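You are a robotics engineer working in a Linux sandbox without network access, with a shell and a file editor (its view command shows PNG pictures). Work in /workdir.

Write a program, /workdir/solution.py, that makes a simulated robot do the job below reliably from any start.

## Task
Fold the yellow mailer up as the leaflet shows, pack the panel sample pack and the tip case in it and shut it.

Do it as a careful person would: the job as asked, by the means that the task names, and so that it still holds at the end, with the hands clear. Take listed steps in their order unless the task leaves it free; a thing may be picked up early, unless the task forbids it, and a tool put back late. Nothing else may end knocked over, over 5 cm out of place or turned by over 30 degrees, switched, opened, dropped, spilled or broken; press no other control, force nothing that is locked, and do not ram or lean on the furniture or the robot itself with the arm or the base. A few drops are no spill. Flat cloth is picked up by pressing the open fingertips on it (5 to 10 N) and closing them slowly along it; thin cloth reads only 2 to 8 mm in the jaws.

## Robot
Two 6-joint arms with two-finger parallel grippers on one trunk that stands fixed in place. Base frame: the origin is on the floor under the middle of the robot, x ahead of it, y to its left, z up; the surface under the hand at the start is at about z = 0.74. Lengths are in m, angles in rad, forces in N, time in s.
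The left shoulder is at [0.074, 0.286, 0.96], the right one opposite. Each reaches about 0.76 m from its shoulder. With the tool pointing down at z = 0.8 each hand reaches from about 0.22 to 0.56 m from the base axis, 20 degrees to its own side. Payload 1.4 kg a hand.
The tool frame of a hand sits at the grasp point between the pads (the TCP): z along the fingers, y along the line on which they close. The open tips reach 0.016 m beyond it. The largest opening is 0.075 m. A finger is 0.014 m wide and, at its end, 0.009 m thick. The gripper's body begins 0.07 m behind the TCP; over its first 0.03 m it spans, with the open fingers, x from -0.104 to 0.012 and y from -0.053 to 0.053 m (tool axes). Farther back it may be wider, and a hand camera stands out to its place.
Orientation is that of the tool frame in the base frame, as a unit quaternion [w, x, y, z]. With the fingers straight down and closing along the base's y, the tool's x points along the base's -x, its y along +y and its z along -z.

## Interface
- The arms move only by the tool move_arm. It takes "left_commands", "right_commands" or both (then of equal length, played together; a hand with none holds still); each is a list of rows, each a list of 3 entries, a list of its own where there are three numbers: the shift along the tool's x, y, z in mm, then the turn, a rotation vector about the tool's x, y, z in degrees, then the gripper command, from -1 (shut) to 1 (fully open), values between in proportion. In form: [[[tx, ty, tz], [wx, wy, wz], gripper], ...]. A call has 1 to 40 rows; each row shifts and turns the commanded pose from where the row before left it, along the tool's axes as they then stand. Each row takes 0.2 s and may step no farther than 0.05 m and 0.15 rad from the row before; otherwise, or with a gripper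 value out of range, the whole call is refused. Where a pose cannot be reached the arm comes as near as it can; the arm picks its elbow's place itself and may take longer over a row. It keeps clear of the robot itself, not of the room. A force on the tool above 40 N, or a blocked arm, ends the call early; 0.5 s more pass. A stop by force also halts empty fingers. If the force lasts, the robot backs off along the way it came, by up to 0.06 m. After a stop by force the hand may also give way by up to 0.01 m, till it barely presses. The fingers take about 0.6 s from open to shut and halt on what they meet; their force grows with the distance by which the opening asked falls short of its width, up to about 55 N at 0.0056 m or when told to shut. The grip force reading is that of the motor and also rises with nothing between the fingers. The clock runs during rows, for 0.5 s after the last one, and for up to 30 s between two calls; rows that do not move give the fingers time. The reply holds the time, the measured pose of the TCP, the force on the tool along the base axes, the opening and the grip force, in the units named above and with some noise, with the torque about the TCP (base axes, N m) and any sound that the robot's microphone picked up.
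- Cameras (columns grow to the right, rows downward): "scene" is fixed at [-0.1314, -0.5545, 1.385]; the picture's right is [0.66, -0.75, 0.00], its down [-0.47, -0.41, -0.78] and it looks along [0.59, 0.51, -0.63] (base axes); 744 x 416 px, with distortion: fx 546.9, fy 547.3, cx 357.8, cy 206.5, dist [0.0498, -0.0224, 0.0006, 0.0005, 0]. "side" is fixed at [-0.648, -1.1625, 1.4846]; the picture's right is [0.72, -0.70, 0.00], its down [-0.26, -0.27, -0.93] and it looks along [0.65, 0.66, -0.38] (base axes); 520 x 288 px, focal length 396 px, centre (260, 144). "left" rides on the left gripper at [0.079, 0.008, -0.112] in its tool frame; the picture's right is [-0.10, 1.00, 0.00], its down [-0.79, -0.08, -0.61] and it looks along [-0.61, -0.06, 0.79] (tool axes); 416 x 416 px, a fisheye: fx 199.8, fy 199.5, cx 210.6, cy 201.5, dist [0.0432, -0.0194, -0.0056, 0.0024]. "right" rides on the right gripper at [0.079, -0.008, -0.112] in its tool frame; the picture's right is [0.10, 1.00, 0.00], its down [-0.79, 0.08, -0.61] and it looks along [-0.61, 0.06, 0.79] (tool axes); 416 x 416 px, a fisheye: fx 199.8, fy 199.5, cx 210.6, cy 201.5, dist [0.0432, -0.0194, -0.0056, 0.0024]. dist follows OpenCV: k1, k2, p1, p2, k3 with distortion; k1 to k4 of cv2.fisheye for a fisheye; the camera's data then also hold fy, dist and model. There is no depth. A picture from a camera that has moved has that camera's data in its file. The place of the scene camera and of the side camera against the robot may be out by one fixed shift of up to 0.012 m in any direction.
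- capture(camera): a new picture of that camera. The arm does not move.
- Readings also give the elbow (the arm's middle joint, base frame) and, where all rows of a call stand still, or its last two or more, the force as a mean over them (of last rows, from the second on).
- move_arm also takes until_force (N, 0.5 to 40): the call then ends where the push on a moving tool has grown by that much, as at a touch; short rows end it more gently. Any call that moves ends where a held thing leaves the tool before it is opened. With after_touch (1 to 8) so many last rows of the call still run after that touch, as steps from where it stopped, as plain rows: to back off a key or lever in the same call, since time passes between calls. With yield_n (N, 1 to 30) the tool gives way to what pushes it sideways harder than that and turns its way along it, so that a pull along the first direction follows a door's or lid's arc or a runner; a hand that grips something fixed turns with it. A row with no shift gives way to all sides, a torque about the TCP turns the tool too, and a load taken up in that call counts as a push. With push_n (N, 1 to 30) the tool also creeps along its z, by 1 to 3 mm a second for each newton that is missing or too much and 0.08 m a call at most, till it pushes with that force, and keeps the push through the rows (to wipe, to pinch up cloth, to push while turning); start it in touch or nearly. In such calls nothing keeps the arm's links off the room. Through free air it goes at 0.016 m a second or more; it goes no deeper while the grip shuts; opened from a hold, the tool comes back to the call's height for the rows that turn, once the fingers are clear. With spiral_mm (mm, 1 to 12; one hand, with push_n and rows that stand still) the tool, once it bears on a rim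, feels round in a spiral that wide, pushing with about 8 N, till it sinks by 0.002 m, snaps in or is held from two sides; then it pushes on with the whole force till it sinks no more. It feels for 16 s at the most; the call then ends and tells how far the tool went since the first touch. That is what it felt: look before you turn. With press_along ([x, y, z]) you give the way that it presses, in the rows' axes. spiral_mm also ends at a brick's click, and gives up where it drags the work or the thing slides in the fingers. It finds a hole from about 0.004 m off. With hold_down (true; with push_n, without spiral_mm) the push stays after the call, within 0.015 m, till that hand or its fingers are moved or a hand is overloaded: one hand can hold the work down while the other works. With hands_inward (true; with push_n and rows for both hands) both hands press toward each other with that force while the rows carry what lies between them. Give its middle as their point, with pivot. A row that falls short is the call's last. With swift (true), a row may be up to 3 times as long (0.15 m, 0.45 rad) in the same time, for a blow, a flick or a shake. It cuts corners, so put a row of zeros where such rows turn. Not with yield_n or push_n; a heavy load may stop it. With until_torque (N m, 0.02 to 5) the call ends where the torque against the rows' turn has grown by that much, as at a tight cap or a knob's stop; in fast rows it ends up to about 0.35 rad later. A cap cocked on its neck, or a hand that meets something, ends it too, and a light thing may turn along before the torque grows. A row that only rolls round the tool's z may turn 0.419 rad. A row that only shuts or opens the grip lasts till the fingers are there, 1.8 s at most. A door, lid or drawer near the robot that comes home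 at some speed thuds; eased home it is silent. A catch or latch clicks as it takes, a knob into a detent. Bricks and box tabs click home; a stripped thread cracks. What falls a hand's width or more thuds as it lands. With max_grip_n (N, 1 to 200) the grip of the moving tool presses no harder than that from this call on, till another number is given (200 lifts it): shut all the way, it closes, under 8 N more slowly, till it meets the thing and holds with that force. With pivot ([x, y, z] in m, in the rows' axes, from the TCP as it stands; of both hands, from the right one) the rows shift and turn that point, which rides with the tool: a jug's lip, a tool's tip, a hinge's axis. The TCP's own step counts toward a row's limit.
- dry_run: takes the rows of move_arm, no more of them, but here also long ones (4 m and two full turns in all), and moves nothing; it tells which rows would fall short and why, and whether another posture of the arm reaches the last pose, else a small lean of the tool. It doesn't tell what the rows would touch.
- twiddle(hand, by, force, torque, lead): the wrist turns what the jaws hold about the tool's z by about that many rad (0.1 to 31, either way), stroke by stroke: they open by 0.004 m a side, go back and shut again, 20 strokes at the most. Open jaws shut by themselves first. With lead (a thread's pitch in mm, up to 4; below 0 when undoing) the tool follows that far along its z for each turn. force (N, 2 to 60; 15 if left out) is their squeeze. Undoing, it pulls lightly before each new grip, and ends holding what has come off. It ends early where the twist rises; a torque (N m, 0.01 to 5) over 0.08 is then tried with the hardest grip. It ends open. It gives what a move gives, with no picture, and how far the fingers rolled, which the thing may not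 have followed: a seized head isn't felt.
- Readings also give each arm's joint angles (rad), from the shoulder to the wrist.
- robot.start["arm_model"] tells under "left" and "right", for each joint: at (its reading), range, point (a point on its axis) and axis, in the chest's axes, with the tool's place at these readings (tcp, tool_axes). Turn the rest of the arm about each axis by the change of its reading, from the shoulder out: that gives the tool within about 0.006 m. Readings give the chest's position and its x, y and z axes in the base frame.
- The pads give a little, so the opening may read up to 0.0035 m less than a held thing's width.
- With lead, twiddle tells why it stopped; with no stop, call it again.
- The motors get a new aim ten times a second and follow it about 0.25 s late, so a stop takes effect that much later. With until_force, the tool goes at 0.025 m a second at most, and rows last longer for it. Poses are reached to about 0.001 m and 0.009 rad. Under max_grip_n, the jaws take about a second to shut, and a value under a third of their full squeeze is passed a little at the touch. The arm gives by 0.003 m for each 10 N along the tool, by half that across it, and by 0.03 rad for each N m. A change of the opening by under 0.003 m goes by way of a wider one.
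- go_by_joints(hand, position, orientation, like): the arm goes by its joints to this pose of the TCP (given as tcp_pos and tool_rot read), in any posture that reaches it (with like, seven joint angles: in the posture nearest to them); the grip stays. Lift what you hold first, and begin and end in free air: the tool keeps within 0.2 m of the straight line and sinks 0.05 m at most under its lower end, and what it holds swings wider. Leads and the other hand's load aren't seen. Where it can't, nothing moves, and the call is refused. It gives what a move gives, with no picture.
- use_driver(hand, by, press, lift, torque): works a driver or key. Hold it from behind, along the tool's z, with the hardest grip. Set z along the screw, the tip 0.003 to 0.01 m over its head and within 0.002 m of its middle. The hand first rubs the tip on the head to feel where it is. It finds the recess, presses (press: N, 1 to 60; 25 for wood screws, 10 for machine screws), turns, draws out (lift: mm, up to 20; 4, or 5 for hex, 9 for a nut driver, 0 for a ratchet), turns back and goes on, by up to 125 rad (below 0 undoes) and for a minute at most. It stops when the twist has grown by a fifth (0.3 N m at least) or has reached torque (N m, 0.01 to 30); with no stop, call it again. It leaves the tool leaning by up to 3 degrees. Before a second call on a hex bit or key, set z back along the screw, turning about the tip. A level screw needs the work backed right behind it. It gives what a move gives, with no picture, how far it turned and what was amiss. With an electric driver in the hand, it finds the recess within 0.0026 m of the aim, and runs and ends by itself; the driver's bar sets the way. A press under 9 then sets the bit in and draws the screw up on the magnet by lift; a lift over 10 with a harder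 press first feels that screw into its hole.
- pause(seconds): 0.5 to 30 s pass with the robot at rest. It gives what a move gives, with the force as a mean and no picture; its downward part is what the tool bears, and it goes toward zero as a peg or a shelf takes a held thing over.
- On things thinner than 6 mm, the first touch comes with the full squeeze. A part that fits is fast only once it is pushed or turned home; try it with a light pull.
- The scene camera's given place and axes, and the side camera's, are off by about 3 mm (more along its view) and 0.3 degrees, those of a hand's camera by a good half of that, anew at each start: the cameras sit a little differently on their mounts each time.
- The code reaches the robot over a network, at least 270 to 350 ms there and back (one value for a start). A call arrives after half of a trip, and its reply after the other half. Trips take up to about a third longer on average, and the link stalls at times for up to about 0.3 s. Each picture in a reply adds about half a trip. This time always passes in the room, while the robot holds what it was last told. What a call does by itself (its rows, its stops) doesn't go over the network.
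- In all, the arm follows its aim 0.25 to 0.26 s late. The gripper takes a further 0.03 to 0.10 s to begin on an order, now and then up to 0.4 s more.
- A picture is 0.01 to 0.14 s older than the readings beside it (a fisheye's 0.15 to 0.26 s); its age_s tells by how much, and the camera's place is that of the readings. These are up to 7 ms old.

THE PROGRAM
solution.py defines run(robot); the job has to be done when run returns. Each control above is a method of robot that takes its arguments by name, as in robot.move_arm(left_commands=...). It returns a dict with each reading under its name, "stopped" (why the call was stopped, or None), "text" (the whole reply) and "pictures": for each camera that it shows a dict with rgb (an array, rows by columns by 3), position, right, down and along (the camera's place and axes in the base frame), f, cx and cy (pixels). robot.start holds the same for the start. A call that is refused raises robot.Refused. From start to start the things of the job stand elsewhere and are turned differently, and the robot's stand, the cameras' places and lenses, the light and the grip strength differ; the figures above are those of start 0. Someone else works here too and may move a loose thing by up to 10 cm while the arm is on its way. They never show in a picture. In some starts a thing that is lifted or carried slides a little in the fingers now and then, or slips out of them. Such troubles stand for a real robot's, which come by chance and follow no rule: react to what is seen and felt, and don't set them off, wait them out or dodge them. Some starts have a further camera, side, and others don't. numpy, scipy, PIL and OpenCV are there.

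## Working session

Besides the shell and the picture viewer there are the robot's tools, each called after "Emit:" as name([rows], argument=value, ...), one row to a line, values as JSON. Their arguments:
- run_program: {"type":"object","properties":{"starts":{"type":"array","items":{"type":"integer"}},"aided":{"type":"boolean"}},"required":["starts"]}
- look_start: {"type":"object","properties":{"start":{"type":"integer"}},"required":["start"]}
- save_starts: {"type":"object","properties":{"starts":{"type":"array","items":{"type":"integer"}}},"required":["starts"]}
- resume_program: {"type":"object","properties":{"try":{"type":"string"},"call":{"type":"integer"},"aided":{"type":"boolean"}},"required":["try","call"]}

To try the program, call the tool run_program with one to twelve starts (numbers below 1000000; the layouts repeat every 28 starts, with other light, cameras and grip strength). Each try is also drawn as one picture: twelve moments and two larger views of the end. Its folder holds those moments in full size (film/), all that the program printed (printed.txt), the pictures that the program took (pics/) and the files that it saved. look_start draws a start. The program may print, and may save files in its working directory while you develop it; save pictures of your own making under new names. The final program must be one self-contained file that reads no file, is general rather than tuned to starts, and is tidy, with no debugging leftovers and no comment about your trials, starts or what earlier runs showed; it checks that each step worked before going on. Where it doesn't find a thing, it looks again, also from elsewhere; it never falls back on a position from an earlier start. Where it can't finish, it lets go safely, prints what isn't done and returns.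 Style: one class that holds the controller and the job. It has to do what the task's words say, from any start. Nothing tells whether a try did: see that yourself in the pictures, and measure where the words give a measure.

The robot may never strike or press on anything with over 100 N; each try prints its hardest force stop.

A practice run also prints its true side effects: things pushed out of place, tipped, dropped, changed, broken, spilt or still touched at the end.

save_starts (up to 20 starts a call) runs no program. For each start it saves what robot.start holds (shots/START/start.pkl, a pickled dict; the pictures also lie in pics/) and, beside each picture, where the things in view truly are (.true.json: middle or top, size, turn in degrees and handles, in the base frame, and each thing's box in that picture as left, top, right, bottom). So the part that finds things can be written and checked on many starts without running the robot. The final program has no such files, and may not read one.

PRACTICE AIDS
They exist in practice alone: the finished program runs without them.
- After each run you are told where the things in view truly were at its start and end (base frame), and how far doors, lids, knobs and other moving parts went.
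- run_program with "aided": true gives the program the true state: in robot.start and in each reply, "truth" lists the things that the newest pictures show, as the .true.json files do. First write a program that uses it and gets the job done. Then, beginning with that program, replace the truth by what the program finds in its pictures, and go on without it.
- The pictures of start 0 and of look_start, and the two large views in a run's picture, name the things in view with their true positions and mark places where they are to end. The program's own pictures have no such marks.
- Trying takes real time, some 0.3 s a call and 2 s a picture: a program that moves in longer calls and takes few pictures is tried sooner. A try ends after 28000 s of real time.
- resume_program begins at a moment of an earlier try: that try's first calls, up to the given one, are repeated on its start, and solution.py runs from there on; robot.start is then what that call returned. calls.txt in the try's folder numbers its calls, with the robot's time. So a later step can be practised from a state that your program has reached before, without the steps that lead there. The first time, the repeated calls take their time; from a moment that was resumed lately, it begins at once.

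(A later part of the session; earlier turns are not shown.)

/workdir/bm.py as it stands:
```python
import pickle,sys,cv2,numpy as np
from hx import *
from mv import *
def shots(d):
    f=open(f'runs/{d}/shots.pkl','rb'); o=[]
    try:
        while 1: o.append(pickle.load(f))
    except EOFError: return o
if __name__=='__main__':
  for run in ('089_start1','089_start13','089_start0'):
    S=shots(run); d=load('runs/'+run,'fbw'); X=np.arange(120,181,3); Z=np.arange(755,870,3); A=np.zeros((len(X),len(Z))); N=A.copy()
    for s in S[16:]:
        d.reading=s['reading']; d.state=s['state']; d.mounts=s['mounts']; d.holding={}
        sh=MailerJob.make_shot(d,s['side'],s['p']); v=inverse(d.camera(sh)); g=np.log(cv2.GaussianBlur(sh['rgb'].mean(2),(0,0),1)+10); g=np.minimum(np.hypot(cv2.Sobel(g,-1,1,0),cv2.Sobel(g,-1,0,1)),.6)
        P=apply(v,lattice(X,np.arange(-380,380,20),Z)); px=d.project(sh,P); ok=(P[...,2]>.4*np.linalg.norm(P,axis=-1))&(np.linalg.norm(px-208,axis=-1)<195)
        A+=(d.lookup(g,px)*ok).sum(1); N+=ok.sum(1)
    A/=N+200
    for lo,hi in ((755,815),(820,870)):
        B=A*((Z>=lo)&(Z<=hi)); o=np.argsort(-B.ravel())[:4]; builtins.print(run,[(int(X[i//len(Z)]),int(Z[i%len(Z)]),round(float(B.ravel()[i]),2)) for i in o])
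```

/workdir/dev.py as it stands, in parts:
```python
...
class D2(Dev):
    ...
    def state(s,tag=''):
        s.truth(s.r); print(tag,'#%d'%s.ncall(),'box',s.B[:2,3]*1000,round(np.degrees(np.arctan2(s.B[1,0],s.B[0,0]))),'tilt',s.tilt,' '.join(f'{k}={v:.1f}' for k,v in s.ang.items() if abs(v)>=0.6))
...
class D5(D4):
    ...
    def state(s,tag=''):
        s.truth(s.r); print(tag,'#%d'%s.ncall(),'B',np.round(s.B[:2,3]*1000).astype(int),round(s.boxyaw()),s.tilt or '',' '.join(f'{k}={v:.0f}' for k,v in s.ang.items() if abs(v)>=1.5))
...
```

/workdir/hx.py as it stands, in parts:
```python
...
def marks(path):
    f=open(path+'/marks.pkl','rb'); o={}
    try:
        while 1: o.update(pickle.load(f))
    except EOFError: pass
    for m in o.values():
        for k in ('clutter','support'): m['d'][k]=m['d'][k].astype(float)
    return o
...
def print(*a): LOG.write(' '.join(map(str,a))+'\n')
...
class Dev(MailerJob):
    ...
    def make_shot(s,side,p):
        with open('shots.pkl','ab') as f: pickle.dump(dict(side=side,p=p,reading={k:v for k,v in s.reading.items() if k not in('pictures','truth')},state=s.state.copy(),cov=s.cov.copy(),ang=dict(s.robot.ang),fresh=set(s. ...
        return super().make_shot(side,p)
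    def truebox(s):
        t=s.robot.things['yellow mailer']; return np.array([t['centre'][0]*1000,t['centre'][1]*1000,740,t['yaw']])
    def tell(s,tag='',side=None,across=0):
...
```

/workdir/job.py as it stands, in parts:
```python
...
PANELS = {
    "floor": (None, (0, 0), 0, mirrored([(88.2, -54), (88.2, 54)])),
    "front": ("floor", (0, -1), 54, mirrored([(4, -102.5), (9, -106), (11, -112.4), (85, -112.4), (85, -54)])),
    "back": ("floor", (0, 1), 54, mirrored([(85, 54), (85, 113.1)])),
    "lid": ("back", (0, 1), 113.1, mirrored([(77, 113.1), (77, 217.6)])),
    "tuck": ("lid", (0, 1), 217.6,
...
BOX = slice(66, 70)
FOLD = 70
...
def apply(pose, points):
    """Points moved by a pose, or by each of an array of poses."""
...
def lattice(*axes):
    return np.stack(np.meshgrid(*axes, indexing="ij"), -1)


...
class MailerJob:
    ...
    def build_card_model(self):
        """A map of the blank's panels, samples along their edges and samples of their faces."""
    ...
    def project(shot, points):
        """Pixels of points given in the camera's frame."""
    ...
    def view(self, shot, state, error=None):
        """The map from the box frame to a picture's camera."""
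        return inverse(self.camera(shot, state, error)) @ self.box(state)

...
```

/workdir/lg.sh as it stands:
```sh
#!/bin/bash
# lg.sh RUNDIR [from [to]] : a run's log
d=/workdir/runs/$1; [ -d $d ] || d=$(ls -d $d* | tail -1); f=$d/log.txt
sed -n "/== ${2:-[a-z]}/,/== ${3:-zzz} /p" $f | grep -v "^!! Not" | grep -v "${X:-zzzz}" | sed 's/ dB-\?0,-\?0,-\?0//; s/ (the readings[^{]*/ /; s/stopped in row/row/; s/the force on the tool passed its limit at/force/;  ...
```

```bash
cd /workdir && W=170 ./lg.sh 091_start26 fbw flbe3; W=170 ./lg.sh 091_start21 fbw ffw
```

```text
== fbw call 141 t 329 w 545
stage sample pack 41 [ 305. -480.] #141 
picked w43.0 g31 #149 -168,111,7 ln19,-13 F-4,2,2 
down w43.0 g31 #154 303,183,8 ln-23,1 F-1,-1,3 dB3,1,1 
stage tip case 20 [ 380. -390.] #157 dB3,1,1 
picked w24.6 g27 #166 -143,229,6 ln23,-3 F-1,1,2 dB3,1,1 
down w24.6 g26 #172 189,204,9 ln17,-15 F3,-3,1 dB3,1,1 
astride w3.5 g2 #181 -62,-52,17 ln0,-1 F-2,0,0 dB1,4,0 tilt2 F=86
front w2.7 g26 #185 -63,-52,18 ln0,-1 F-2,0,0 dB1,5,0 tilt2 B=2
placed w2.7 g25 #189 -58,-56,21 ln0,0 F2,-3,2 dB5,-2,0 tilt4 
room book 5 [ 319. -127.  742.  -79.] #189 dB5,-2,0 tilt4 
  SHORT#190 right row 6: meet the robot's body; short by 0.006 m and 0.0 {crease_back/let_go [-58, -72, 19] bend1.93 own-10 room205 arm213}
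astride w2.7 g53 #198 51,-48,19 ln8,-1 F-1,1,-1 dB3,3,1 tilt3 
front w2.7 g21 #202 50,-49,21 ln8,-1 F-1,-1,1 dB4,3,1 tilt4 
lack 13 #203 dB2,-2,1 tilt4 
pinned w0.4 g41 #210 -58,96,2 ln-40,19 F-10,-1,19 dB2,-3,1 tilt4 
swing106 w2.8 g21 #211 51,70,123 ln8,15 F2,-10,-2 dB3,58,2 tilt95 B=93 lid=2 F=10
left w2.8 g21 #214 51,68,120 ln8,15 F0,-4,5 dB2,57,2 tilt94 
swing128 w2.7 g21 #216 50,115,106 ln8,12 F1,-6,4 dB2,82,2 tilt121 B=121 F=-19
swing134 w2.7 g21 #217 50,132,96 ln8,11 F-1,6,4 dB2,91,1 tilt131 B=131 F=-30
swing140 w2.7 g21 #218 50,138,89 ln8,11 F2,-8,2 dB1,95,1 tilt135 B=135 F=-34
swing144 w2.7 g21 #219 50,143,86 ln8,11 F2,-8,7 dB1,96,1 tilt138 B=137 F=-37
swing148 w2.7 g21 #221 50,149,82 ln8,11 F1,-6,9 dB1,100,1 tilt144 o+=-2 lid=5 F=-43
swing92 w2.7 g21 #224 49,48,126 ln10,-33 F-1,5,-2 dB1,76,1 tilt65 B=70 lid=1 F=-7
swing55 w2.7 g21 #226 47,-5,66 ln9,-26 F-2,2,2 dB-0,47,1 tilt30 o+=0 F=34
swing30 w2.7 g21 #227 49,-48,73 ln8,-10 F1,-3,2 dB2,-2,1 tilt33 F=47
swing6 w2.7 g21 #228 49,-62,29 ln8,0 F-1,-1,2 dB2,-10,-0 tilt8 F=82
   see#229 watch  B60/69 F91/82 
placed w2.7 g21 #229 49,-55,29 ln8,1 F-1,-1,2 dB1,-3,0 tilt8 
   see#231 watch  B60/69 F91/82 
placed w2.7 g22 #231 49,-55,30 ln8,0 F0,-1,2 dB2,-4,0 tilt9 
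room front 32 [ 335. -131.  742.  -73.] #231 dB2,-4,0 tilt9 
   see#233 watch  B57/65 F88/79 
 end #236 dB-0,-3,0 B=67 F=59
== ffw call 236 t 546 w 815
room front 24 [ 338. -131.  742.  -71.] #236 dB-0,-3,0 
pinned w0.4 g41 #248 -62,21,2 ln-30,-9 F-11,-3,25 
over w0.0 g40 #254 53,-24,25 ln30,2 F4,-1,10 fe-=-30 F=147 fe+=-30
 end #259 fe-=-14 F=70 fe+=-14
== flbe call 259 t 605 w 865
stage sample pack 34 [ 560. -195.] #259 
picked w0.0 g18 #267 315,-139,7 ln0,0 F1,0,0 
!! the sample pack is not in the right hand.
== flbe2 call 273 t 640 w 913
stage tip case 40 [ 575. -180.] #275 
picked w24.9 g27 #281 257,-39,6 ln1,-38 F0,-1,0 
down w24.9 g26 #286 122,210,8 ln16,-35 F-1,-4,2 
stage sample pack 33 [530. -75.] #289 B=69
picked w43.4 g26 #294 221,-150,6 ln0,0 F0,3,1 
lack 25 #295 
down w43.4 g25 #298 8,204,9 ln0,0 F1,7,3 dB-1,38,-0 tilt69 w+=25
lack 37 #301 dB-4,38,1 tilt70 w+=11
!! the right hand finds no free way.
   see#303 watch wrong0.91 [(181, 1.239), (270, 0.912), (248, 0.912)] w+-0/11 [ 7. 10.  2.]
   see#306 achieve wrong0.12 [(-216, 0.556), (-29, 0.432), (3, 0.344), (120, 0.201), (75, 0.279), (150, 0.118)] B-28/69 o+-7/0 [-73.   7.  -2.]
   see#309 achieve wrong0.16 [(-145, 0.531), (-66, 0.397), (-39, 0.266), (-12, 0.16), (-18, 0.154)] o-77/1 fe+-7/-14 [-40. -22.   6.]
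   see#311 achieve wrong0.36 [(-31, 0.663), (24, 0.356), (-33, 0.665), (19, 0.399), (-54, 0.665), (-2, 0.399)] B56/69 o+77/0 [ -99.  -46. -144.]
   see#313 achieve wrong0.48 [(37, 0.561), (58, 0.494), (33, 0.542), (59, 0.478), (12, 0.542), (37, 0.478)] B63/69 o+-42/0 [-109.    4. -166.]
   see#315 achieve wrong0.25 [(62, 0.72), (126, 0.485), (22, 0.826), (137, 0.255), (1, 0.826), (115, 0.255)] B-42/69 o-14/1 o+-42/0 lid-42/-0 t+-21/0 F-7/72 [-117.  -20. 
   see#318 achieve wrong0.08 [(49, 0.304), (65, 0.256), (65, 0.214), (161, 0.082), (46, 0.205), (108, 0.162)] w+-0/11 B78/69 F-7/72 [-76. -15. 179.]
   see#320 achieve wrong0.15 [(43, 0.339), (63, 0.265), (62, 0.182), (82, 0.151), (41, 0.182), (61, 0.151)] w+-0/11 B84/69 [-72. -27. 179.]
   see#322 achieve wrong0.08 [(134, 0.181), (158, 0.079), (130, 0.181), (153, 0.079), (108, 0.181), (132, 0.079)] B63/69 o--7/1 F35/72 [-97. -12. 171.]
== flbe3 call 322 t 862 w 1194
== fbw call 197 t 378 w 549
stage sample pack 15 [350. 105.] #197 
picked w43.0 g29 #207 41,-273,9 ln23,4 F-6,-2,1 
down w43.0 g28 #213 242,-236,9 ln-7,22 F-1,3,2 
  STOP#222 row 15 (right hand): the held thing left the tool {bring/grip_front [51, -54, 19] bend2.17 own20 room63 arm300}
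astride w4.1 g2 #222 51,-54,19 ln8,0 F-1,1,0 dB-3,1,0 F=87
front w2.6 g49 #226 50,-50,20 ln8,-1 F0,-2,0 dB-3,4,0 tilt3 B=3
  #234 heard: thud, thud
   see#235 watch  F91/84 
placed w2.6 g50 #235 51,-54,20 ln8,-2 F-1,-1,3 dB2,2,0 tilt4 F=84
stage tip case 44 [ 230. -390.] #235 dB2,2,0 tilt4 
!! the tip case is not where it was.
== fbw2 call 245 t 500 w 710
stage sample pack 22 [380.  90.] #274 F=47 B=0
picked w43.0 g29 #279 -221,161,7 ln3,-23 F3,0,0 
lack 11 #280 
down w43.0 g28 #284 -194,177,7 ln-23,2 F-3,-1,0 
astride w2.9 g6 #322 58,-52,17 ln0,0 F0,-1,1 F=88
front w2.4 g50 #326 59,-52,19 ln1,-1 F-2,-2,-1 dB-1,2,0 tilt3 B=3
placed w2.4 g50 #329 58,-55,19 ln0,-1 F-1,0,3 dB-2,-0,-0 tilt3 F=85
astride w2.6 g50 #368 62,-50,17 ln0,0 F0,1,0 dB0,3,-0 tilt2 
front w2.5 g50 #372 62,-50,18 ln0,-1 F2,3,0 dB-1,4,-0 tilt3 
placed w2.5 g50 #375 61,-55,19 ln0,-1 F0,0,2 dB-3,-1,-1 tilt4 
room book 8 [ 319. -183.  741.  -57.] #375 dB-3,-1,-1 tilt4 
astride w2.6 g50 #383 50,-48,17 ln8,-1 F1,1,0 dB1,5,0 tilt4 
front w2.3 g50 #387 51,-51,20 ln8,-1 F-1,2,0 dB1,2,0 tilt5 
   see#388 watch  F90/84 
   see#390 watch wrong0.02  B-3/4 
pinned w0.0 g38 #398 -61,97,2 ln-39,19 F-10,3,19 dB2,2,-0 tilt6 F=83 B=6
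swing106 w2.3 g50 #399 51,74,120 ln8,15 F-1,-9,-2 dB4,62,1 tilt97 F=8 B=92 lid=5
left w2.3 g50 #402 51,71,115 ln8,15 F1,0,5 dB3,63,-0 tilt94 F=12 lid=0
swing128 w2.3 g50 #404 50,116,101 ln8,13 F-2,-4,5 dB3,86,-0 tilt119 F=-17 B=119
swing134 w2.3 g50 #405 51,131,95 ln9,12 F0,-2,2 dB3,95,-0 tilt127 F=-24 B=125
swing140 w2.3 g50 #406 51,139,89 ln9,12 F-2,-9,2 dB3,100,-1 tilt132 F=-30 B=131
swing144 w2.3 g50 #407 51,144,83 ln9,12 F-1,-9,2 dB3,102,-1 tilt136 F=-34 B=135
swing148 w2.3 g50 #409 51,150,79 ln9,12 F-1,-7,6 dB2,105,-1 tilt140 F=-38 B=137 lid=3
swing92 w2.3 g50 #412 51,48,127 ln10,-33 F1,3,-1 dB2,75,-0 tilt64 F=-7 B=69 lid=1
swing55 w2.3 g50 #414 53,-4,69 ln9,-25 F-1,-1,3 dB3,43,1 tilt35 F=30
swing30 w2.3 g50 #415 50,-49,71 ln9,-10 F-2,-5,3 dB2,-3,-0 tilt35 F=45
swing6 w2.3 g50 #416 50,-62,29 ln8,1 F-1,-5,2 dB3,-9,-1 tilt11 F=80
   see#417 watch  F91/80 B55/68 
placed w2.3 g50 #417 49,-52,29 ln8,1 F0,-5,2 dB2,1,-0 tilt11 
   see#421 watch  F91/78 B55/69 
placed w2.3 g50 #421 50,-52,30 ln9,-1 F1,0,3 dB2,2,-0 tilt11 F=78
room front 28 [ 405. -155.  741. -105.] #421 dB2,2,-0 tilt11 
   see#423 watch  F88/76 B57/69 
 end #426 F=58
== ffw call 426 t 906 w 1108
```

View /workdir/runs/091_start3/film.png

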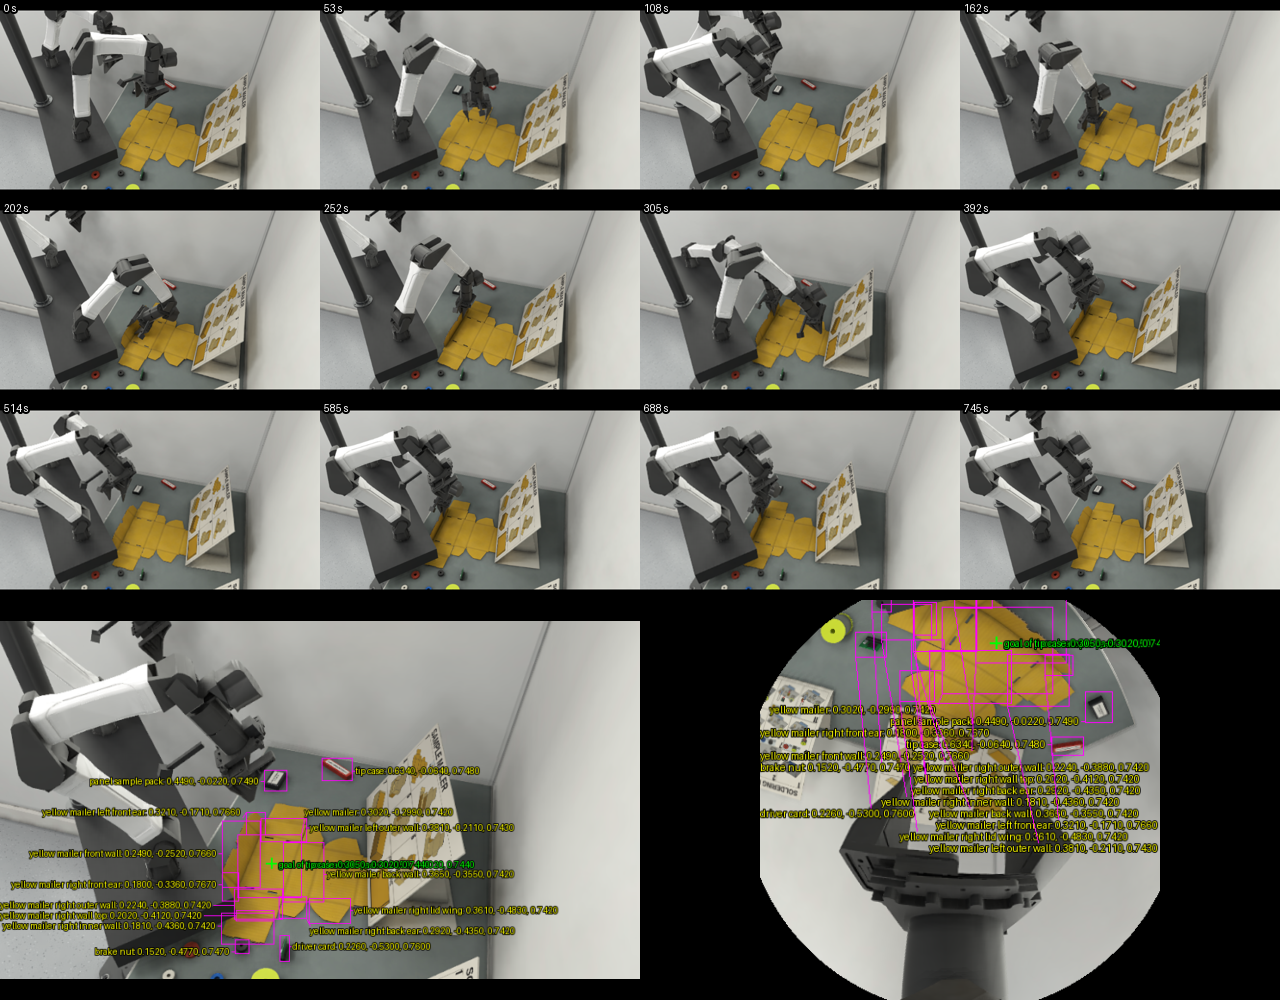

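```bash
cd /workdir && python3 - <<'E'
import bm,cv2,numpy as np,glob
from hx import *
print(sorted(os.listdir('runs/091_start3/film')))
S=bm.shots('091_start3'); d=Dev.__new__(Dev); d.__dict__.update(marks('runs/091_start3')['fb']['d']); d.build_card_model()
T=[]
for s in S:
    if s['n'] in (6,8,10,12,14,16) or s['n']>130:
        d.reading=s['reading']; d.state=s['state']; d.mounts=s['mounts']; shot=MailerJob.make_shot(d,s['side'],s['p'])
        t=s['things']['yellow mailer']; b=np.array([t['centre'][0]*1000,t['centre'][1]*1000,740,t['yaw']])-d.gauge; st=d.state.copy(); st[BOX]=b
        g=lattice(np.arange(-150,150,1.),np.arange(340,120,-1.),3)[:,:,0].swapaxes(0,1)
        px=d.project(shot,apply(d.view(shot,st),g)).astype('f4'); im=cv2.remap(s['p']['rgb'],px,None,cv2.INTER_LINEAR)
        if (im.sum(2)>0).mean()>.9:
            cv2.polylines(im,[np.int32([(x+150,340-y) for x,y in PANELS['tuck'][3]])],True,(255,0,0)); cv2.putText(im,str(s['n']),(5,20),0,.6,(255,0,255),2); T.append(im[...,::-1])
T=T[:3]+T[3::max(1,len(T[3:])//9)][:9]
while len(T)%4: T.append(T[0]*0)
cv2.imwrite('v/m.png',np.vstack([np.hstack(T[i:i+4]) for i in range(0,len(T),4)]))
E
```

```text
['00_0s.png', '01_53s.png', '02_108s.png', '03_162s.png', '04_202s.png', '05_252s.png', '06_305s.png', '07_392s.png', '08_514s.png', '09_585s.png', '10_688s.png', '11_745s.png']
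```

View /workdir/v/m.png

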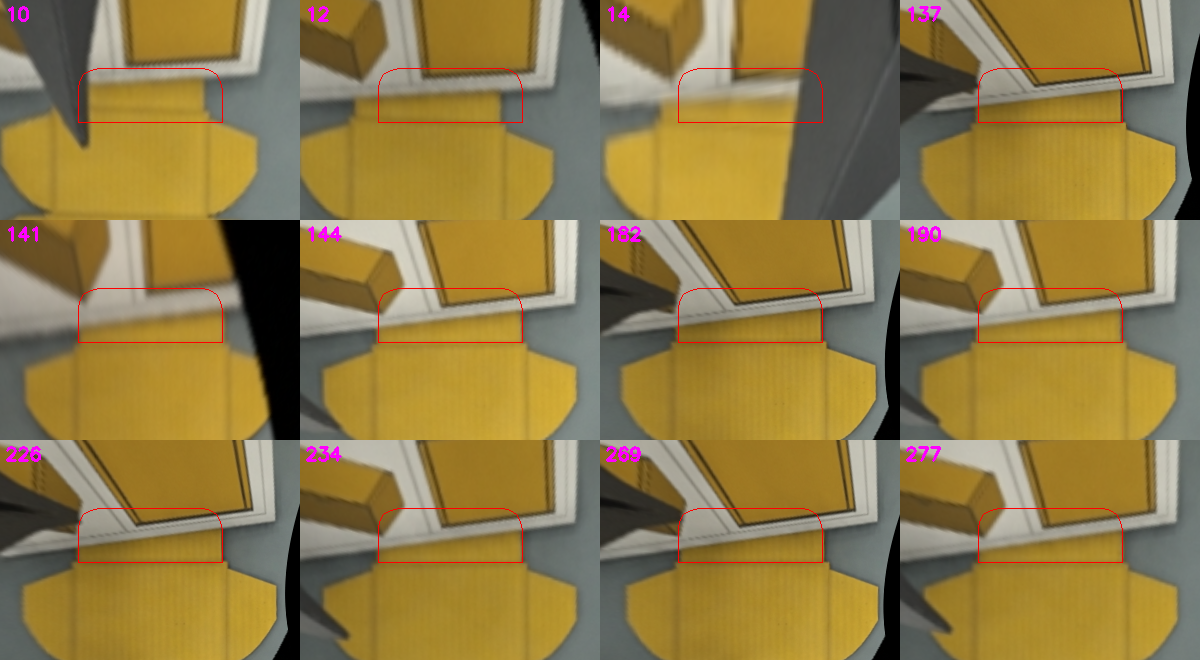

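```bash
cd /workdir && W=170 ./lg.sh 091_start11 fbw rrw3 | grep -v "^swing\|^==.*fe \|^picked\|^down"; for r in runs/09[01]_start*; do python3 - $r <<'E'
import sys
from hx import *
M=marks(sys.argv[1])
if 'rrw' in M:
    a=M['rrw']['ang']; print(sys.argv[1][5:],'F %.0f est %.0f'%(a['front'],M['rrw']['d']['state'][FOLD+1]),'after fbw %.0f/%.0f'%(M['ffw']['ang']['front'],M['ffw']['d']['state'][FOLD+1]),'fe+ %.0f be+ %.0f'%(a['front ear+'],a['back ear+']),[k for k in M if k[:3] in('rrw','rlw','ffw')])
E
done
```

```text
== fbw call 100 t 236 w 408
stage tip case 32 [ 425. -480.] #100 
  STOP#122 row 15 (right hand): the held thing left the tool {bring/grip_front [53, -50, 23] bend1.51 own42 room42 arm310}
astride w3.5 g3 #122 53,-50,23 ln8,-1 F0,-1,2 dB2,6,0 F=87
front w2.6 g19 #126 53,-45,21 ln8,-2 F1,2,6 dB3,11,1 
placed w3.1 g22 #133 49,-52,13 ln15,1 F-5,-4,26 dB-3,-0,-0 F=92
   see#136 watch  F92/86 
placed w2.9 g20 #136 51,-54,15 ln11,-4 F-2,-2,4 F=86
   see#138 watch  F92/85 
placed w2.9 g20 #138 52,-54,16 ln11,-4 F1,1,2 dB0,2,0 tilt2 
room book 6 [ 322. -178.  740.  303.] #138 dB0,2,0 tilt2 
pinned w0.0 g41 #146 -60,98,3 ln-39,19 F-12,3,20 dB2,0,-1 tilt2 F=84 be-=2
left w2.9 g19 #151 57,78,118 ln9,12 F1,-3,6 dB3,66,1 tilt98 
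placed w2.9 g19 #166 55,-56,18 ln12,0 F0,1,3 dB3,2,-0 tilt3 
placed w2.9 g20 #170 54,-54,16 ln10,1 F1,0,2 dB0,-0,1 tilt2 
room front 25 [ 385. -191.  740.  260.] #170 dB0,-0,1 tilt2 
 end #175 B=63 F=66
== ffw call 175 t 410 w 705
== flbe call 175 t 410 w 705
upright front w2.1 g53 #179 36,-55,25 ln27,-7 F0,2,10 dB3,3,-1 o+=0 F=83
placed w2.1 g53 #182 34,-56,26 ln27,-6 F0,1,2 
room ears 10 [ 359. -157.  739.  245.] #182 
   see#184 watch wrong0.01 [(686, 0.013), (372, 0.299)]  [ 9. -4. -1.]
back ear- w0.0 g41 #187 -125,57,30 ln-42,-35 F-9,10,-2 dB-1,6,0 tilt10 B=78 F=93 be-=22 o-=3
back ear- w0.0 g40 #197 -51,39,33 ln-46,-25 F-1,-5,1 dB5,5,-3 B=81 F=84 be-=7 w-=26
   see#202 watch wrong0.06 [(541, 0.087), (548, 0.062), (539, 0.087), (546, 0.062)] w--0/26 
 end #202 o-=1
== flbe2 call 202 t 480 w 794
placed w2.1 g53 #206 35,-56,26 ln27,-6 F0,0,14 B=78
placed w2.1 g53 #208 35,-56,25 ln27,-5 F1,-4,12 
room ears 9 [ 364. -212.  739.  257.] #208 
   see#210 watch wrong0.05  w--0/26 
back ear- w0.0 g40 #213 -106,24,26 ln-45,-27 F1,4,-1 B=90 be-=70
   see#218 watch wrong0.02  w--0/26 
   see#220 watch  w--0/26 
back ear- w0.0 g40 #223 -54,33,28 ln-44,-25 F-4,-4,1 B=77 be-=151
   see#228 watch wrong0.04  w-0/26 
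 end #228 B=72 be-=86
front ear- w0.0 g40 #233 -57,-31,26 ln-43,16 F-4,-6,1 dB0,5,-2 fe-=159
   see#238 watch wrong0.05  w-0/26 
 end #238 fe-=93
== frbe call 238 t 578 w 933
placed w2.1 g53 #244 35,-57,25 ln27,-6 F4,-2,5 
stage sample pack 45 [320. -15.] #244 
!! the sample pack has moved.
   see#251 watch  w-1/26 
== frbe2 call 254 t 623 w 997
upright front w2.3 g53 #261 -39,-53,23 ln-27,-7 F1,-2,0 
placed w2.3 g53 #264 -37,-57,25 ln-27,-6 F0,-1,3 dB-2,-4,-0 tilt2 F=82
room ears 17 [496. -92. 739. 231.] #264 dB-2,-4,-0 tilt2 
back ear+ w0.0 g40 #269 104,26,29 ln45,-27 F1,2,3 dB-1,-6,-0 be+=66 B=92 F=84
   see#274 watch  be+42/34 
back ear+ w0.0 g41 #279 54,35,23 ln44,-24 F3,-3,2 be+=153 B=79
 end #284 dB-1,-3,-0 be+=90 B=77
front ear+ w0.0 g41 #289 55,-33,22 ln43,17 F3,1,2 dB-4,7,1 fe+=166
 end #294 fe+=97
== rrw call 294 t 724 w 1100
placed w2.3 g52 #299 -38,-57,23 ln-27,-6 F-3,-3,2 dB-1,-0,-1 tilt2 B=74 F=82
room roll 10 [ 406. -151.  739.  260.] #299 dB-1,-0,-1 tilt2 
   see#302 watch  F73/66 
   see#304 watch wrong0.02  F73/66 
ear w1.8 g53 #308 -85,33,39 ln0,-27 F-4,-4,0 dB4,2,1 B=70 F=66 be-=88 w-=23
trim w1.8 g54 #314 -86,23,32 ln-1,-38 F1,-1,8 dB2,-3,-1 B=81
trim w1.8 g52 #320 -86,20,30 ln-2,-42 F-1,-5,8 dB3,-4,-1 B=85
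raised w0.0 g41 #329 142,-10,87 ln44,-39 F4,0,-3 dB-3,-1,-1 o+=54 t+=9 i+=8
upright w59.8 g0 #330 94,-10,85 ln36,-37 F2,0,0 dB-5,-3,-3 o+=86 t+=5 i+=4 be-=91
over w42.0 g0 #333 92,-2,51 ln23,-36 F4,0,2 dB-6,-3,-3 be+=111 fe+=103 o+=91 t+=66 i+=29
pinched w9.9 g49 #338 81,2,20 ln0,-36 F-2,-6,23 dB-6,-2,-3 be+=90 fe+=90 t+=55 i+=122
  STOP#339 row 8 (right hand): force 48 N {roll_side/pinch_side [81, 6, 21] bend2.24 own59 room108 arm51}
!! row 8 (right hand): force 48 N 
   see#341 watch wrong0.22 [(171, 0.355), (308, 0.219)] fe+97/89 o+1/90 t+0/44 i+0/114 be-90/103 o--0/6 [-45. -33. -14.]
  STOP#342 row 9 (right hand): the held thing left the tool {park/travel [198, -66, 247] bend1.82 own46 room241 arm193}
   see#346 watch wrong0.05 [(740, 0.053), (750, 0.053), (729, 0.053)] fe+95/85 i+-0/71 be-90/73 fe-93/75 
   see#349 achieve wrong0.01  fe+95/85 o+76/51 t+0/31 i+-0/71 fe-92/75 
== rrw2 call 349 t 836 w 1222
   see#352 watch  fe+94/85 i+-0/71 fe-88/75 
upright front w2.5 g53 #356 -39,-54,24 ln-27,-7 F-3,-3,1 fe+=85 o+=51 B=78 t+=31 i+=71 F=83 be-=73 w-=20 fe-=75
   see#357 watch  fe+94/85 i+-0/71 fe-81/75 
   see#360 watch  fe+94/85 o+77/50 i+-0/71 
placed w2.5 g53 #360 -39,-56,23 ln-27,-6 F1,0,2 
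room roll 10 [ 380. -184.  739.  280.] #360 
   see#363 watch wrong0.03  fe+93/85 i+-0/71 F78/66 
   see#365 watch wrong0.05 [(907, 0.05), (904, 0.051), (883, 0.051)] i+-0/71 F77/66 
ear w1.7 g53 #371 -87,30,37 ln0,-28 F6,2,0 B=71 F=66 be-=89
   see#376 watch wrong0.03  F76/66 
trim w1.7 g53 #377 -86,22,29 ln-2,-39 F-1,-3,8 B=82
   see#382 watch wrong0.03  F77/66 
trim w1.7 g53 #383 -86,20,27 ln-2,-43 F-1,-2,8 dB-0,-4,-1 B=86
   see#385 watch wrong0.02  o+73/50 t+0/31 i+-0/71 F77/66 
upright w59.7 g0 #390 92,-7,87 ln36,-37 F3,2,-1 dB-1,-3,-0 
over w42.1 g0 #393 91,-4,50 ln22,-35 F3,3,-2 dB-3,-5,-3 o+=84 t+=34 i+=74
pinched w9.6 g49 #398 84,2,19 ln0,-35 F-6,-7,17 dB-3,-5,-3 fe+=90 o+=90 t+=54 i+=123
  STOP#399 row 8 (right hand): force 46 N {roll_side/pinch_side [83, 3, 19] bend2.26 own58 room87 arm51}
!! row 8 (right hand): force 46 N 
   see#401 watch wrong0.13 [(365, 0.12), (376, 0.131)] o+73/90 t+0/45 i+-0/115 be-90/106 [-29. -54. -12.]
  STOP#402 row 8 (right hand): the held thing left the tool {park/travel [162, -75, 216] bend1.93 own59 room205 arm128}
   see#406 watch wrong0.06 [(738, 0.057), (761, 0.056), (740, 0.056)] i+-0/72 be-90/78 
   see#409 achieve wrong0.01  t+0/30 i+0/72 be-85/78 
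== rrw3 call 409 t 960 w 1352
090_start1 F 84 est 84 after fbw 61/61 fe+ 97 be+ 89 ['ffw', 'rrw', 'rlw']
090_start12 F 84 est 83 after fbw 62/61 fe+ 91 be+ 89 ['ffw', 'rrw', 'rlw']
090_start17 F 84 est 84 after fbw 59/58 fe+ 94 be+ 89 ['ffw', 'rrw', 'rlw']
090_start23 F 85 est 84 after fbw 58/57 fe+ 96 be+ 87 ['ffw', 'rrw', 'rlw']
090_start24 F 84 est 84 after fbw 60/60 fe+ 91 be+ 88 ['ffw', 'rrw', 'rlw']
090_start9 F 84 est 84 after fbw 61/61 fe+ 89 be+ 87 ['ffw', 'rrw', 'rlw']
091_start1 F 84 est 84 after fbw 59/58 fe+ 96 be+ 88 ['ffw', 'rrw', 'rlw']
091_start10 F 84 est 84 after fbw 61/60 fe+ 94 be+ 88 ['ffw', 'rrw', 'rlw']
091_start11 F 84 est 83 after fbw 66/66 fe+ 97 be+ 90 ['ffw', 'rrw', 'rrw2', 'rrw3', 'rrw4', 'rrw5']
091_start14 F 84 est 84 after fbw 54/53 fe+ 91 be+ 87 ['ffw', 'rrw', 'rlw']
091_start17 F 84 est 84 after fbw 59/59 fe+ 94 be+ 87 ['ffw', 'rrw', 'rlw', 'rlw2']
091_start21 F 84 est 84 after fbw 58/58 fe+ 92 be+ 90 ['ffw', 'rrw', 'rrw2', 'rlw']
091_start22 F 84 est 83 after fbw 60/60 fe+ 94 be+ 88 ['ffw', 'rrw', 'rlw']
091_start24 F 84 est 84 after fbw 61/60 fe+ 95 be+ 90 ['ffw', 'rrw', 'rlw']
091_start6 F 84 est 84 after fbw 62/61 fe+ 93 be+ 89 ['ffw', 'rrw', 'rlw']
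```

```bash
cd /workdir && ls && wc -l src/*.py job.py && cat solution.py && cat mk.sh && cat hx.py
```

```text
__pycache__
bm.py
cal.pkl
cal1.py
cal2.py
cal3.py
cal4.py
cal6.pkl
cal_033_start18.pkl
cal_033_start9.pkl
cam.py
chk.py
d1.py
d2.py
d3.py
d4.py
d5.py
d6.py
d7.py
design.py
dev.py
dg.py
e1.py
e_.py
ed.py
flat.py
g3.py
geo.py
guard.py
guard2.py
hand.py
handv.py
hx.py
job.py
last.sh
lay.py
leaf.pkl
lg.sh
lib0.py
m1.py
m2.py
m3.py
m4.py
m5.py
m6.py
mask1.py
mk.sh
mock.py
mont.py
mv.py
old
old_close.txt
ov.py
pe.py
pe2.py
pics
prof.sh
q.py
q2.py
r1.py
r2.py
r3.py
runs
shots
solution.py
src
src.txt
start0
sv.py
t1.py
t2.py
t3.py
t4.py
t5.py
t6.py
t7.py
tmpl.py
tmpl2.py
tt.sh
v
   215 src/a_head.py
   106 src/b_kin.py
    78 src/c_card.py
   290 src/d_cam.py
   217 src/e_move.py
   325 src/e_plan.py
   407 src/f_hold.py
   392 src/f_zfold.py
   197 src/g_pack.py
    73 src/z_tail.py
  2300 job.py
  4600 total
import sys; sys.path.insert(0,'/workdir')
from hx import *
def run(robot):
    d=Dev(robot); d.hush=('swing106','swing112','swing134','swing140','swing144','swing92','swing55','swing30','swing6','shut','left','pinned','placed','raised','upright','picked','down','wall','astride'); d.go(tries=5)
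#!/bin/bash
cat /workdir/src/*.py > /workdir/job.py
"dev harness"
import resource,sys,pickle,glob,copy,types,os,ctypes,time
T0=time.time(); _c=ctypes.CDLL("libc.so.6"); _c.mallopt(-1,48<<20); _c.mallopt(-3,16<<20)
sys.path.insert(0,'/workdir')
from job import *
cv2.setNumThreads(1)
np.set_printoptions(suppress=True,precision=1,linewidth=200)
NAME={'front wall':'front','back wall':'back','lid':'lid','tuck flap':'tuck'}
for s_,e_ in (('left','-'),('right','+')):
    for a_,b_ in {'front ear':'front ear','back ear':'back ear','outer wall':'outer','wall top':'top','inner wall':'inner','lid wing':'wing'}.items(): NAME[s_+' '+a_]=b_+e_
SH=lambda n:n.replace('front ear','fe').replace('back ear','be').replace('front','F').replace('back','B').replace('outer','o').replace('inner','i').replace('top','t').replace('wing','w')
def marks(path):
    f=open(path+'/marks.pkl','rb'); o={}
    try:
        while 1: o.update(pickle.load(f))
    except EOFError: pass
    for m in o.values():
        for k in ('clutter','support'): m['d'][k]=m['d'][k].astype(float)
    return o
class Spy:
    def __init__(s,robot,n0=0):
        s.robot=robot; s.start=robot.start; s.Refused=robot.Refused; s.n=n0; s.ang={}; s.things={}; s.fresh=set(); s.see(robot.start)
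    def see(s,r):
        if 'truth' not in r: return
        s.fresh=set()
        for t in r['truth']:
            s.things[t['name']]=t
            if 'now' in t and t['name'][14:] in NAME: s.ang[NAME[t['name'][14:]]]=t['now']; s.fresh.add(NAME[t['name'][14:]])
    def info(s,r,kw):
        d=s.__dict__.get('d')
        if d is None: return ''
        side=-1 if 'left_commands' in kw else 1; old=d.reading; d.reading=r
        try:
            P=d.true_pose(side); own,room=d.margins(side,P); by=[f.name for f in traceback.extract_stack()[-8:-2] if f.name not in('move','play','act','achieve','take','stay','push','g')]
            return '{%s %s bend%.2f own%.0f room%.0f arm%.0f}'%('/'.join(by[-2:]),d.where(side).round().astype(int).tolist(),d.linkage(side,P)[0][2],own,room,d.arm_room(side,P,d.true_pose(-side)))
        finally: d.reading=old
    def __getattr__(s,k):
        f=getattr(s.robot,k)
        def g(**kw):
            r=f(**kw); s.n+=1; s.see(r)
            if k!='dry_run':
                if r.get('stopped') and 'until_force' not in kw: print('  STOP#%d'%s.n,r['stopped'][:110],s.info(r,kw))
                for a,b in r.items():
                    if 'out of reach' in a: print('  SHORT#%d'%s.n,a[:5],str(b)[-110:].split('(')[-1].replace('the arm would ','').replace(' rad)',''),s.info(r,kw))
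                for m in re.findall(r'[^\n]*(?:click|thud|crack|sound)[^\n]*',r.get('text','')): print('  #%d'%s.n,m[:90])
            return r
        return g
LOG=open('log.txt','w',buffering=1) if os.path.basename(os.path.dirname(os.getcwd()))=='runs' else sys.stdout
def print(*a): LOG.write(' '.join(map(str,a))+'\n')
import job,builtins,traceback,time
job.print=lambda *a:(print('!!',*a),builtins.print(str(a[0])[:90]))
class Dev(MailerJob):
    oracle=0; trapped=(); quiet=0; hush=(); cap=2300; tried=Counter()
    def __init__(s,robot,run=None,mark=None):
        s.shots=[]; s.marks={}; s.gauge=np.zeros(4)
        if run is None: super().__init__(Spy(robot)); s.robot.d=s; return
        s.marks=marks(f'/workdir/runs/{run}'); m=copy.deepcopy(s.marks[mark]); s.marks={k:v for k,v in s.marks.items() if v['n']<=m['n']}
        s.__dict__.update(m['d']); s.robot=Spy(robot,m['n']); s.robot.ang={**m['ang'],**s.robot.ang}; s.robot.things={**m['things'],**s.robot.things}
        if 't' in robot.start: s.reading=robot.start
        s.robot.d=s
        s.build_card_model()
    def core(s): return {k:v for k,v in s.__dict__.items() if k not in ('robot','shots','marks','panel_map','oracle','quiet')}
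    def mark(s,name):
        d=s.core(); d['reading']={k:v for k,v in s.reading.items() if k!='pictures'}
        d['clutter']=d['clutter'].astype('f2'); d['support']=d['support'].astype('f2'); d['mounts']={k:v[-8:] for k,v in d['mounts'].items()}
        with open('marks.pkl','ab') as f: pickle.dump({name:dict(d=d,n=s.robot.n,ang=s.robot.ang,things=s.robot.things)},f)
        print(f'== {name} call {s.robot.n} t {s.reading["t"]:.0f} cpu {time.process_time():.0f} wall {time.time()-T0:.0f}'+(f' rss {resource.getrusage(0).ru_maxrss>>10}' if name=='end' else ''))
    def save(s): pass
    def make_shot(s,side,p):
        with open('shots.pkl','ab') as f: pickle.dump(dict(side=side,p=p,reading={k:v for k,v in s.reading.items() if k not in('pictures','truth')},state=s.state.copy(),cov=s.cov.copy(),ang=dict(s.robot.ang),fresh=set(s.robot.fresh),things=dict(s.robot.things),n=s.robot.n,arms=s.arms,mounts={k:v[-8:] for k,v in s.mounts.items()},holding=dict(s.holding),items=dict(s.items),sizes=dict(s.sizes),gauge=s.gauge,by=[f.name for f in traceback.extract_stack()[-7:-2]]),f)
        return super().make_shot(side,p)
    def truebox(s):
        t=s.robot.things['yellow mailer']; return np.array([t['centre'][0]*1000,t['centre'][1]*1000,740,t['yaw']])
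    def tell(s,tag='',side=None,across=0):
        o=f'{tag} #{s.robot.n}'
        if side:
            z=(inverse(s.box())@s.true_pose(side))[:3,2]; f=lambda v:','.join('%.0f'%(x+0.) for x in np.round(v)+0.)
            o+=f" {f(s.where(side,across))} ln{f(np.degrees(np.arctan2(-z[:2],-z[2])))} F{f(s.box()[:3,:3].T@np.array(s.reading[HAND[side]+'_ft_force']))}"
        if 'yellow mailer' in s.robot.things:
            b=s.truebox(); d=b-s.state[BOX]-s.gauge; d[3]=wrap(d[3]); d[:2]=s.box()[:2,:2].T@d[:2]; tl=s.robot.things['yellow mailer']['tilt']
            if np.abs(d[[0,1,3]]).max()>2.5 or tl>1: o+=' dB%.0f,%.0f,%.0f'%tuple(d[[0,1,3]])+(f' tilt{tl}' if tl>1 else '')
            o+=' '+' '.join(f'{SH(k).replace(" ","")}={v:.0f}' for k,v in s.robot.ang.items() if abs(v-getattr(s,'told',{}).get(k,0))>=2)
            s.told={k:v if abs(v-getattr(s,'told',{}).get(k,0))>=2 else getattr(s,'told',{}).get(k,0) for k,v in s.robot.ang.items()}
        print(o)
    def note(s,tag='',side=None,across=0):
        if side: tag+=' w%.1f g%.0f'%(s.width(side),s.reading[HAND[side]+'_grasp_force'])
        if side and not s.quiet and tag.split()[0] not in s.hush: s.robot.capture(camera='scene')
        s.tell(tag,side,across)
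    def match(s,shot,touched=()):
        w=super().match(shot,touched)
        if 'truth' in s.robot.start or s.robot.things:
            fresh=s.robot.fresh; e=' '.join(f'{SH(k).replace(" ","")}{s.angle(k):.0f}/{v:.0f}' for k,v in s.robot.ang.items() if k in fresh and abs(v-s.angle(k))>6)
            b=s.truebox()-s.state[BOX]-s.gauge; b[3]=wrap(b[3]); big=np.abs(b[[0,1,3]]).max()>6
            if e or big or w>.05: print(f'   see#{s.robot.n} {traceback.extract_stack()[-4].name} wrong{w:.2f} {s.why if w>.05 or big else ""} {e}',b[[0,1,3]].round() if big else '')
        elif w>.05: print(f'   see#{s.robot.n} wrong{w:.2f} {s.why}')
        return w
    def look(s,side,touched=()):
        if not s.oracle: return super().look(side,touched)
        s.snap(side); s.truth(); return 0
    def truth(s):
        "set the estimate from the truth"
        s.robot.capture(camera='scene'); b=s.truebox()-s.gauge; b[3]=s.state[BOX][3]+wrap(b[3]-s.state[BOX][3])
        for i,sp in ((0,.7),(1,.7),(3,.5)): s.loosen(BOX.start+i,sp,b[i])
        for n,a in s.robot.ang.items(): s.expect(n,a,1)
    def explore(s):
        super().explore()
        if 'yellow mailer' in s.robot.things:
            s.robot.capture(camera='scene'); s.gauge=s.truebox()-s.state[BOX]; s.gauge[3]=wrap(s.gauge[3]); print('gauge',s.gauge,'box',s.state[BOX],{k:v[:2,3] for k,v in s.items.items()})
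    def achieve(s,what,done,action,tries=None):
        key=''.join(w[0] for w in what.split() if w!='the')+{'left':'','right':''}.get('','')
        if s.past:
            if key==s.past: s.past=None
            else: return True
        s.mark(key); c=[0]
        def act():
            c[0]+=1
            if time.time()-T0>s.cap: raise TimeoutError
            if c[0]>1: s.mark(key+str(c[0]))
            action(); s.tell(' end')
        ok=super().achieve(what,done,act,s.tries.get(key,s.tries['']))
        s.summary+=f' {key}:{c[0]}'
        return ok and key!=s.until
    def go(s,start=None,until=None,tries=3,**more):
        s.past=start and start.rstrip('0123456789'); s.until=until; s.tries={'':tries,'rfw':12,**more}; s.summary=''
        try: s.run()
        except TimeoutError: builtins.print('cap')
        except Exception: builtins.print(traceback.format_exc()[-600:]); print(traceback.format_exc())
        finally: s.mark('end'); s.save(); builtins.print(s.summary)
```

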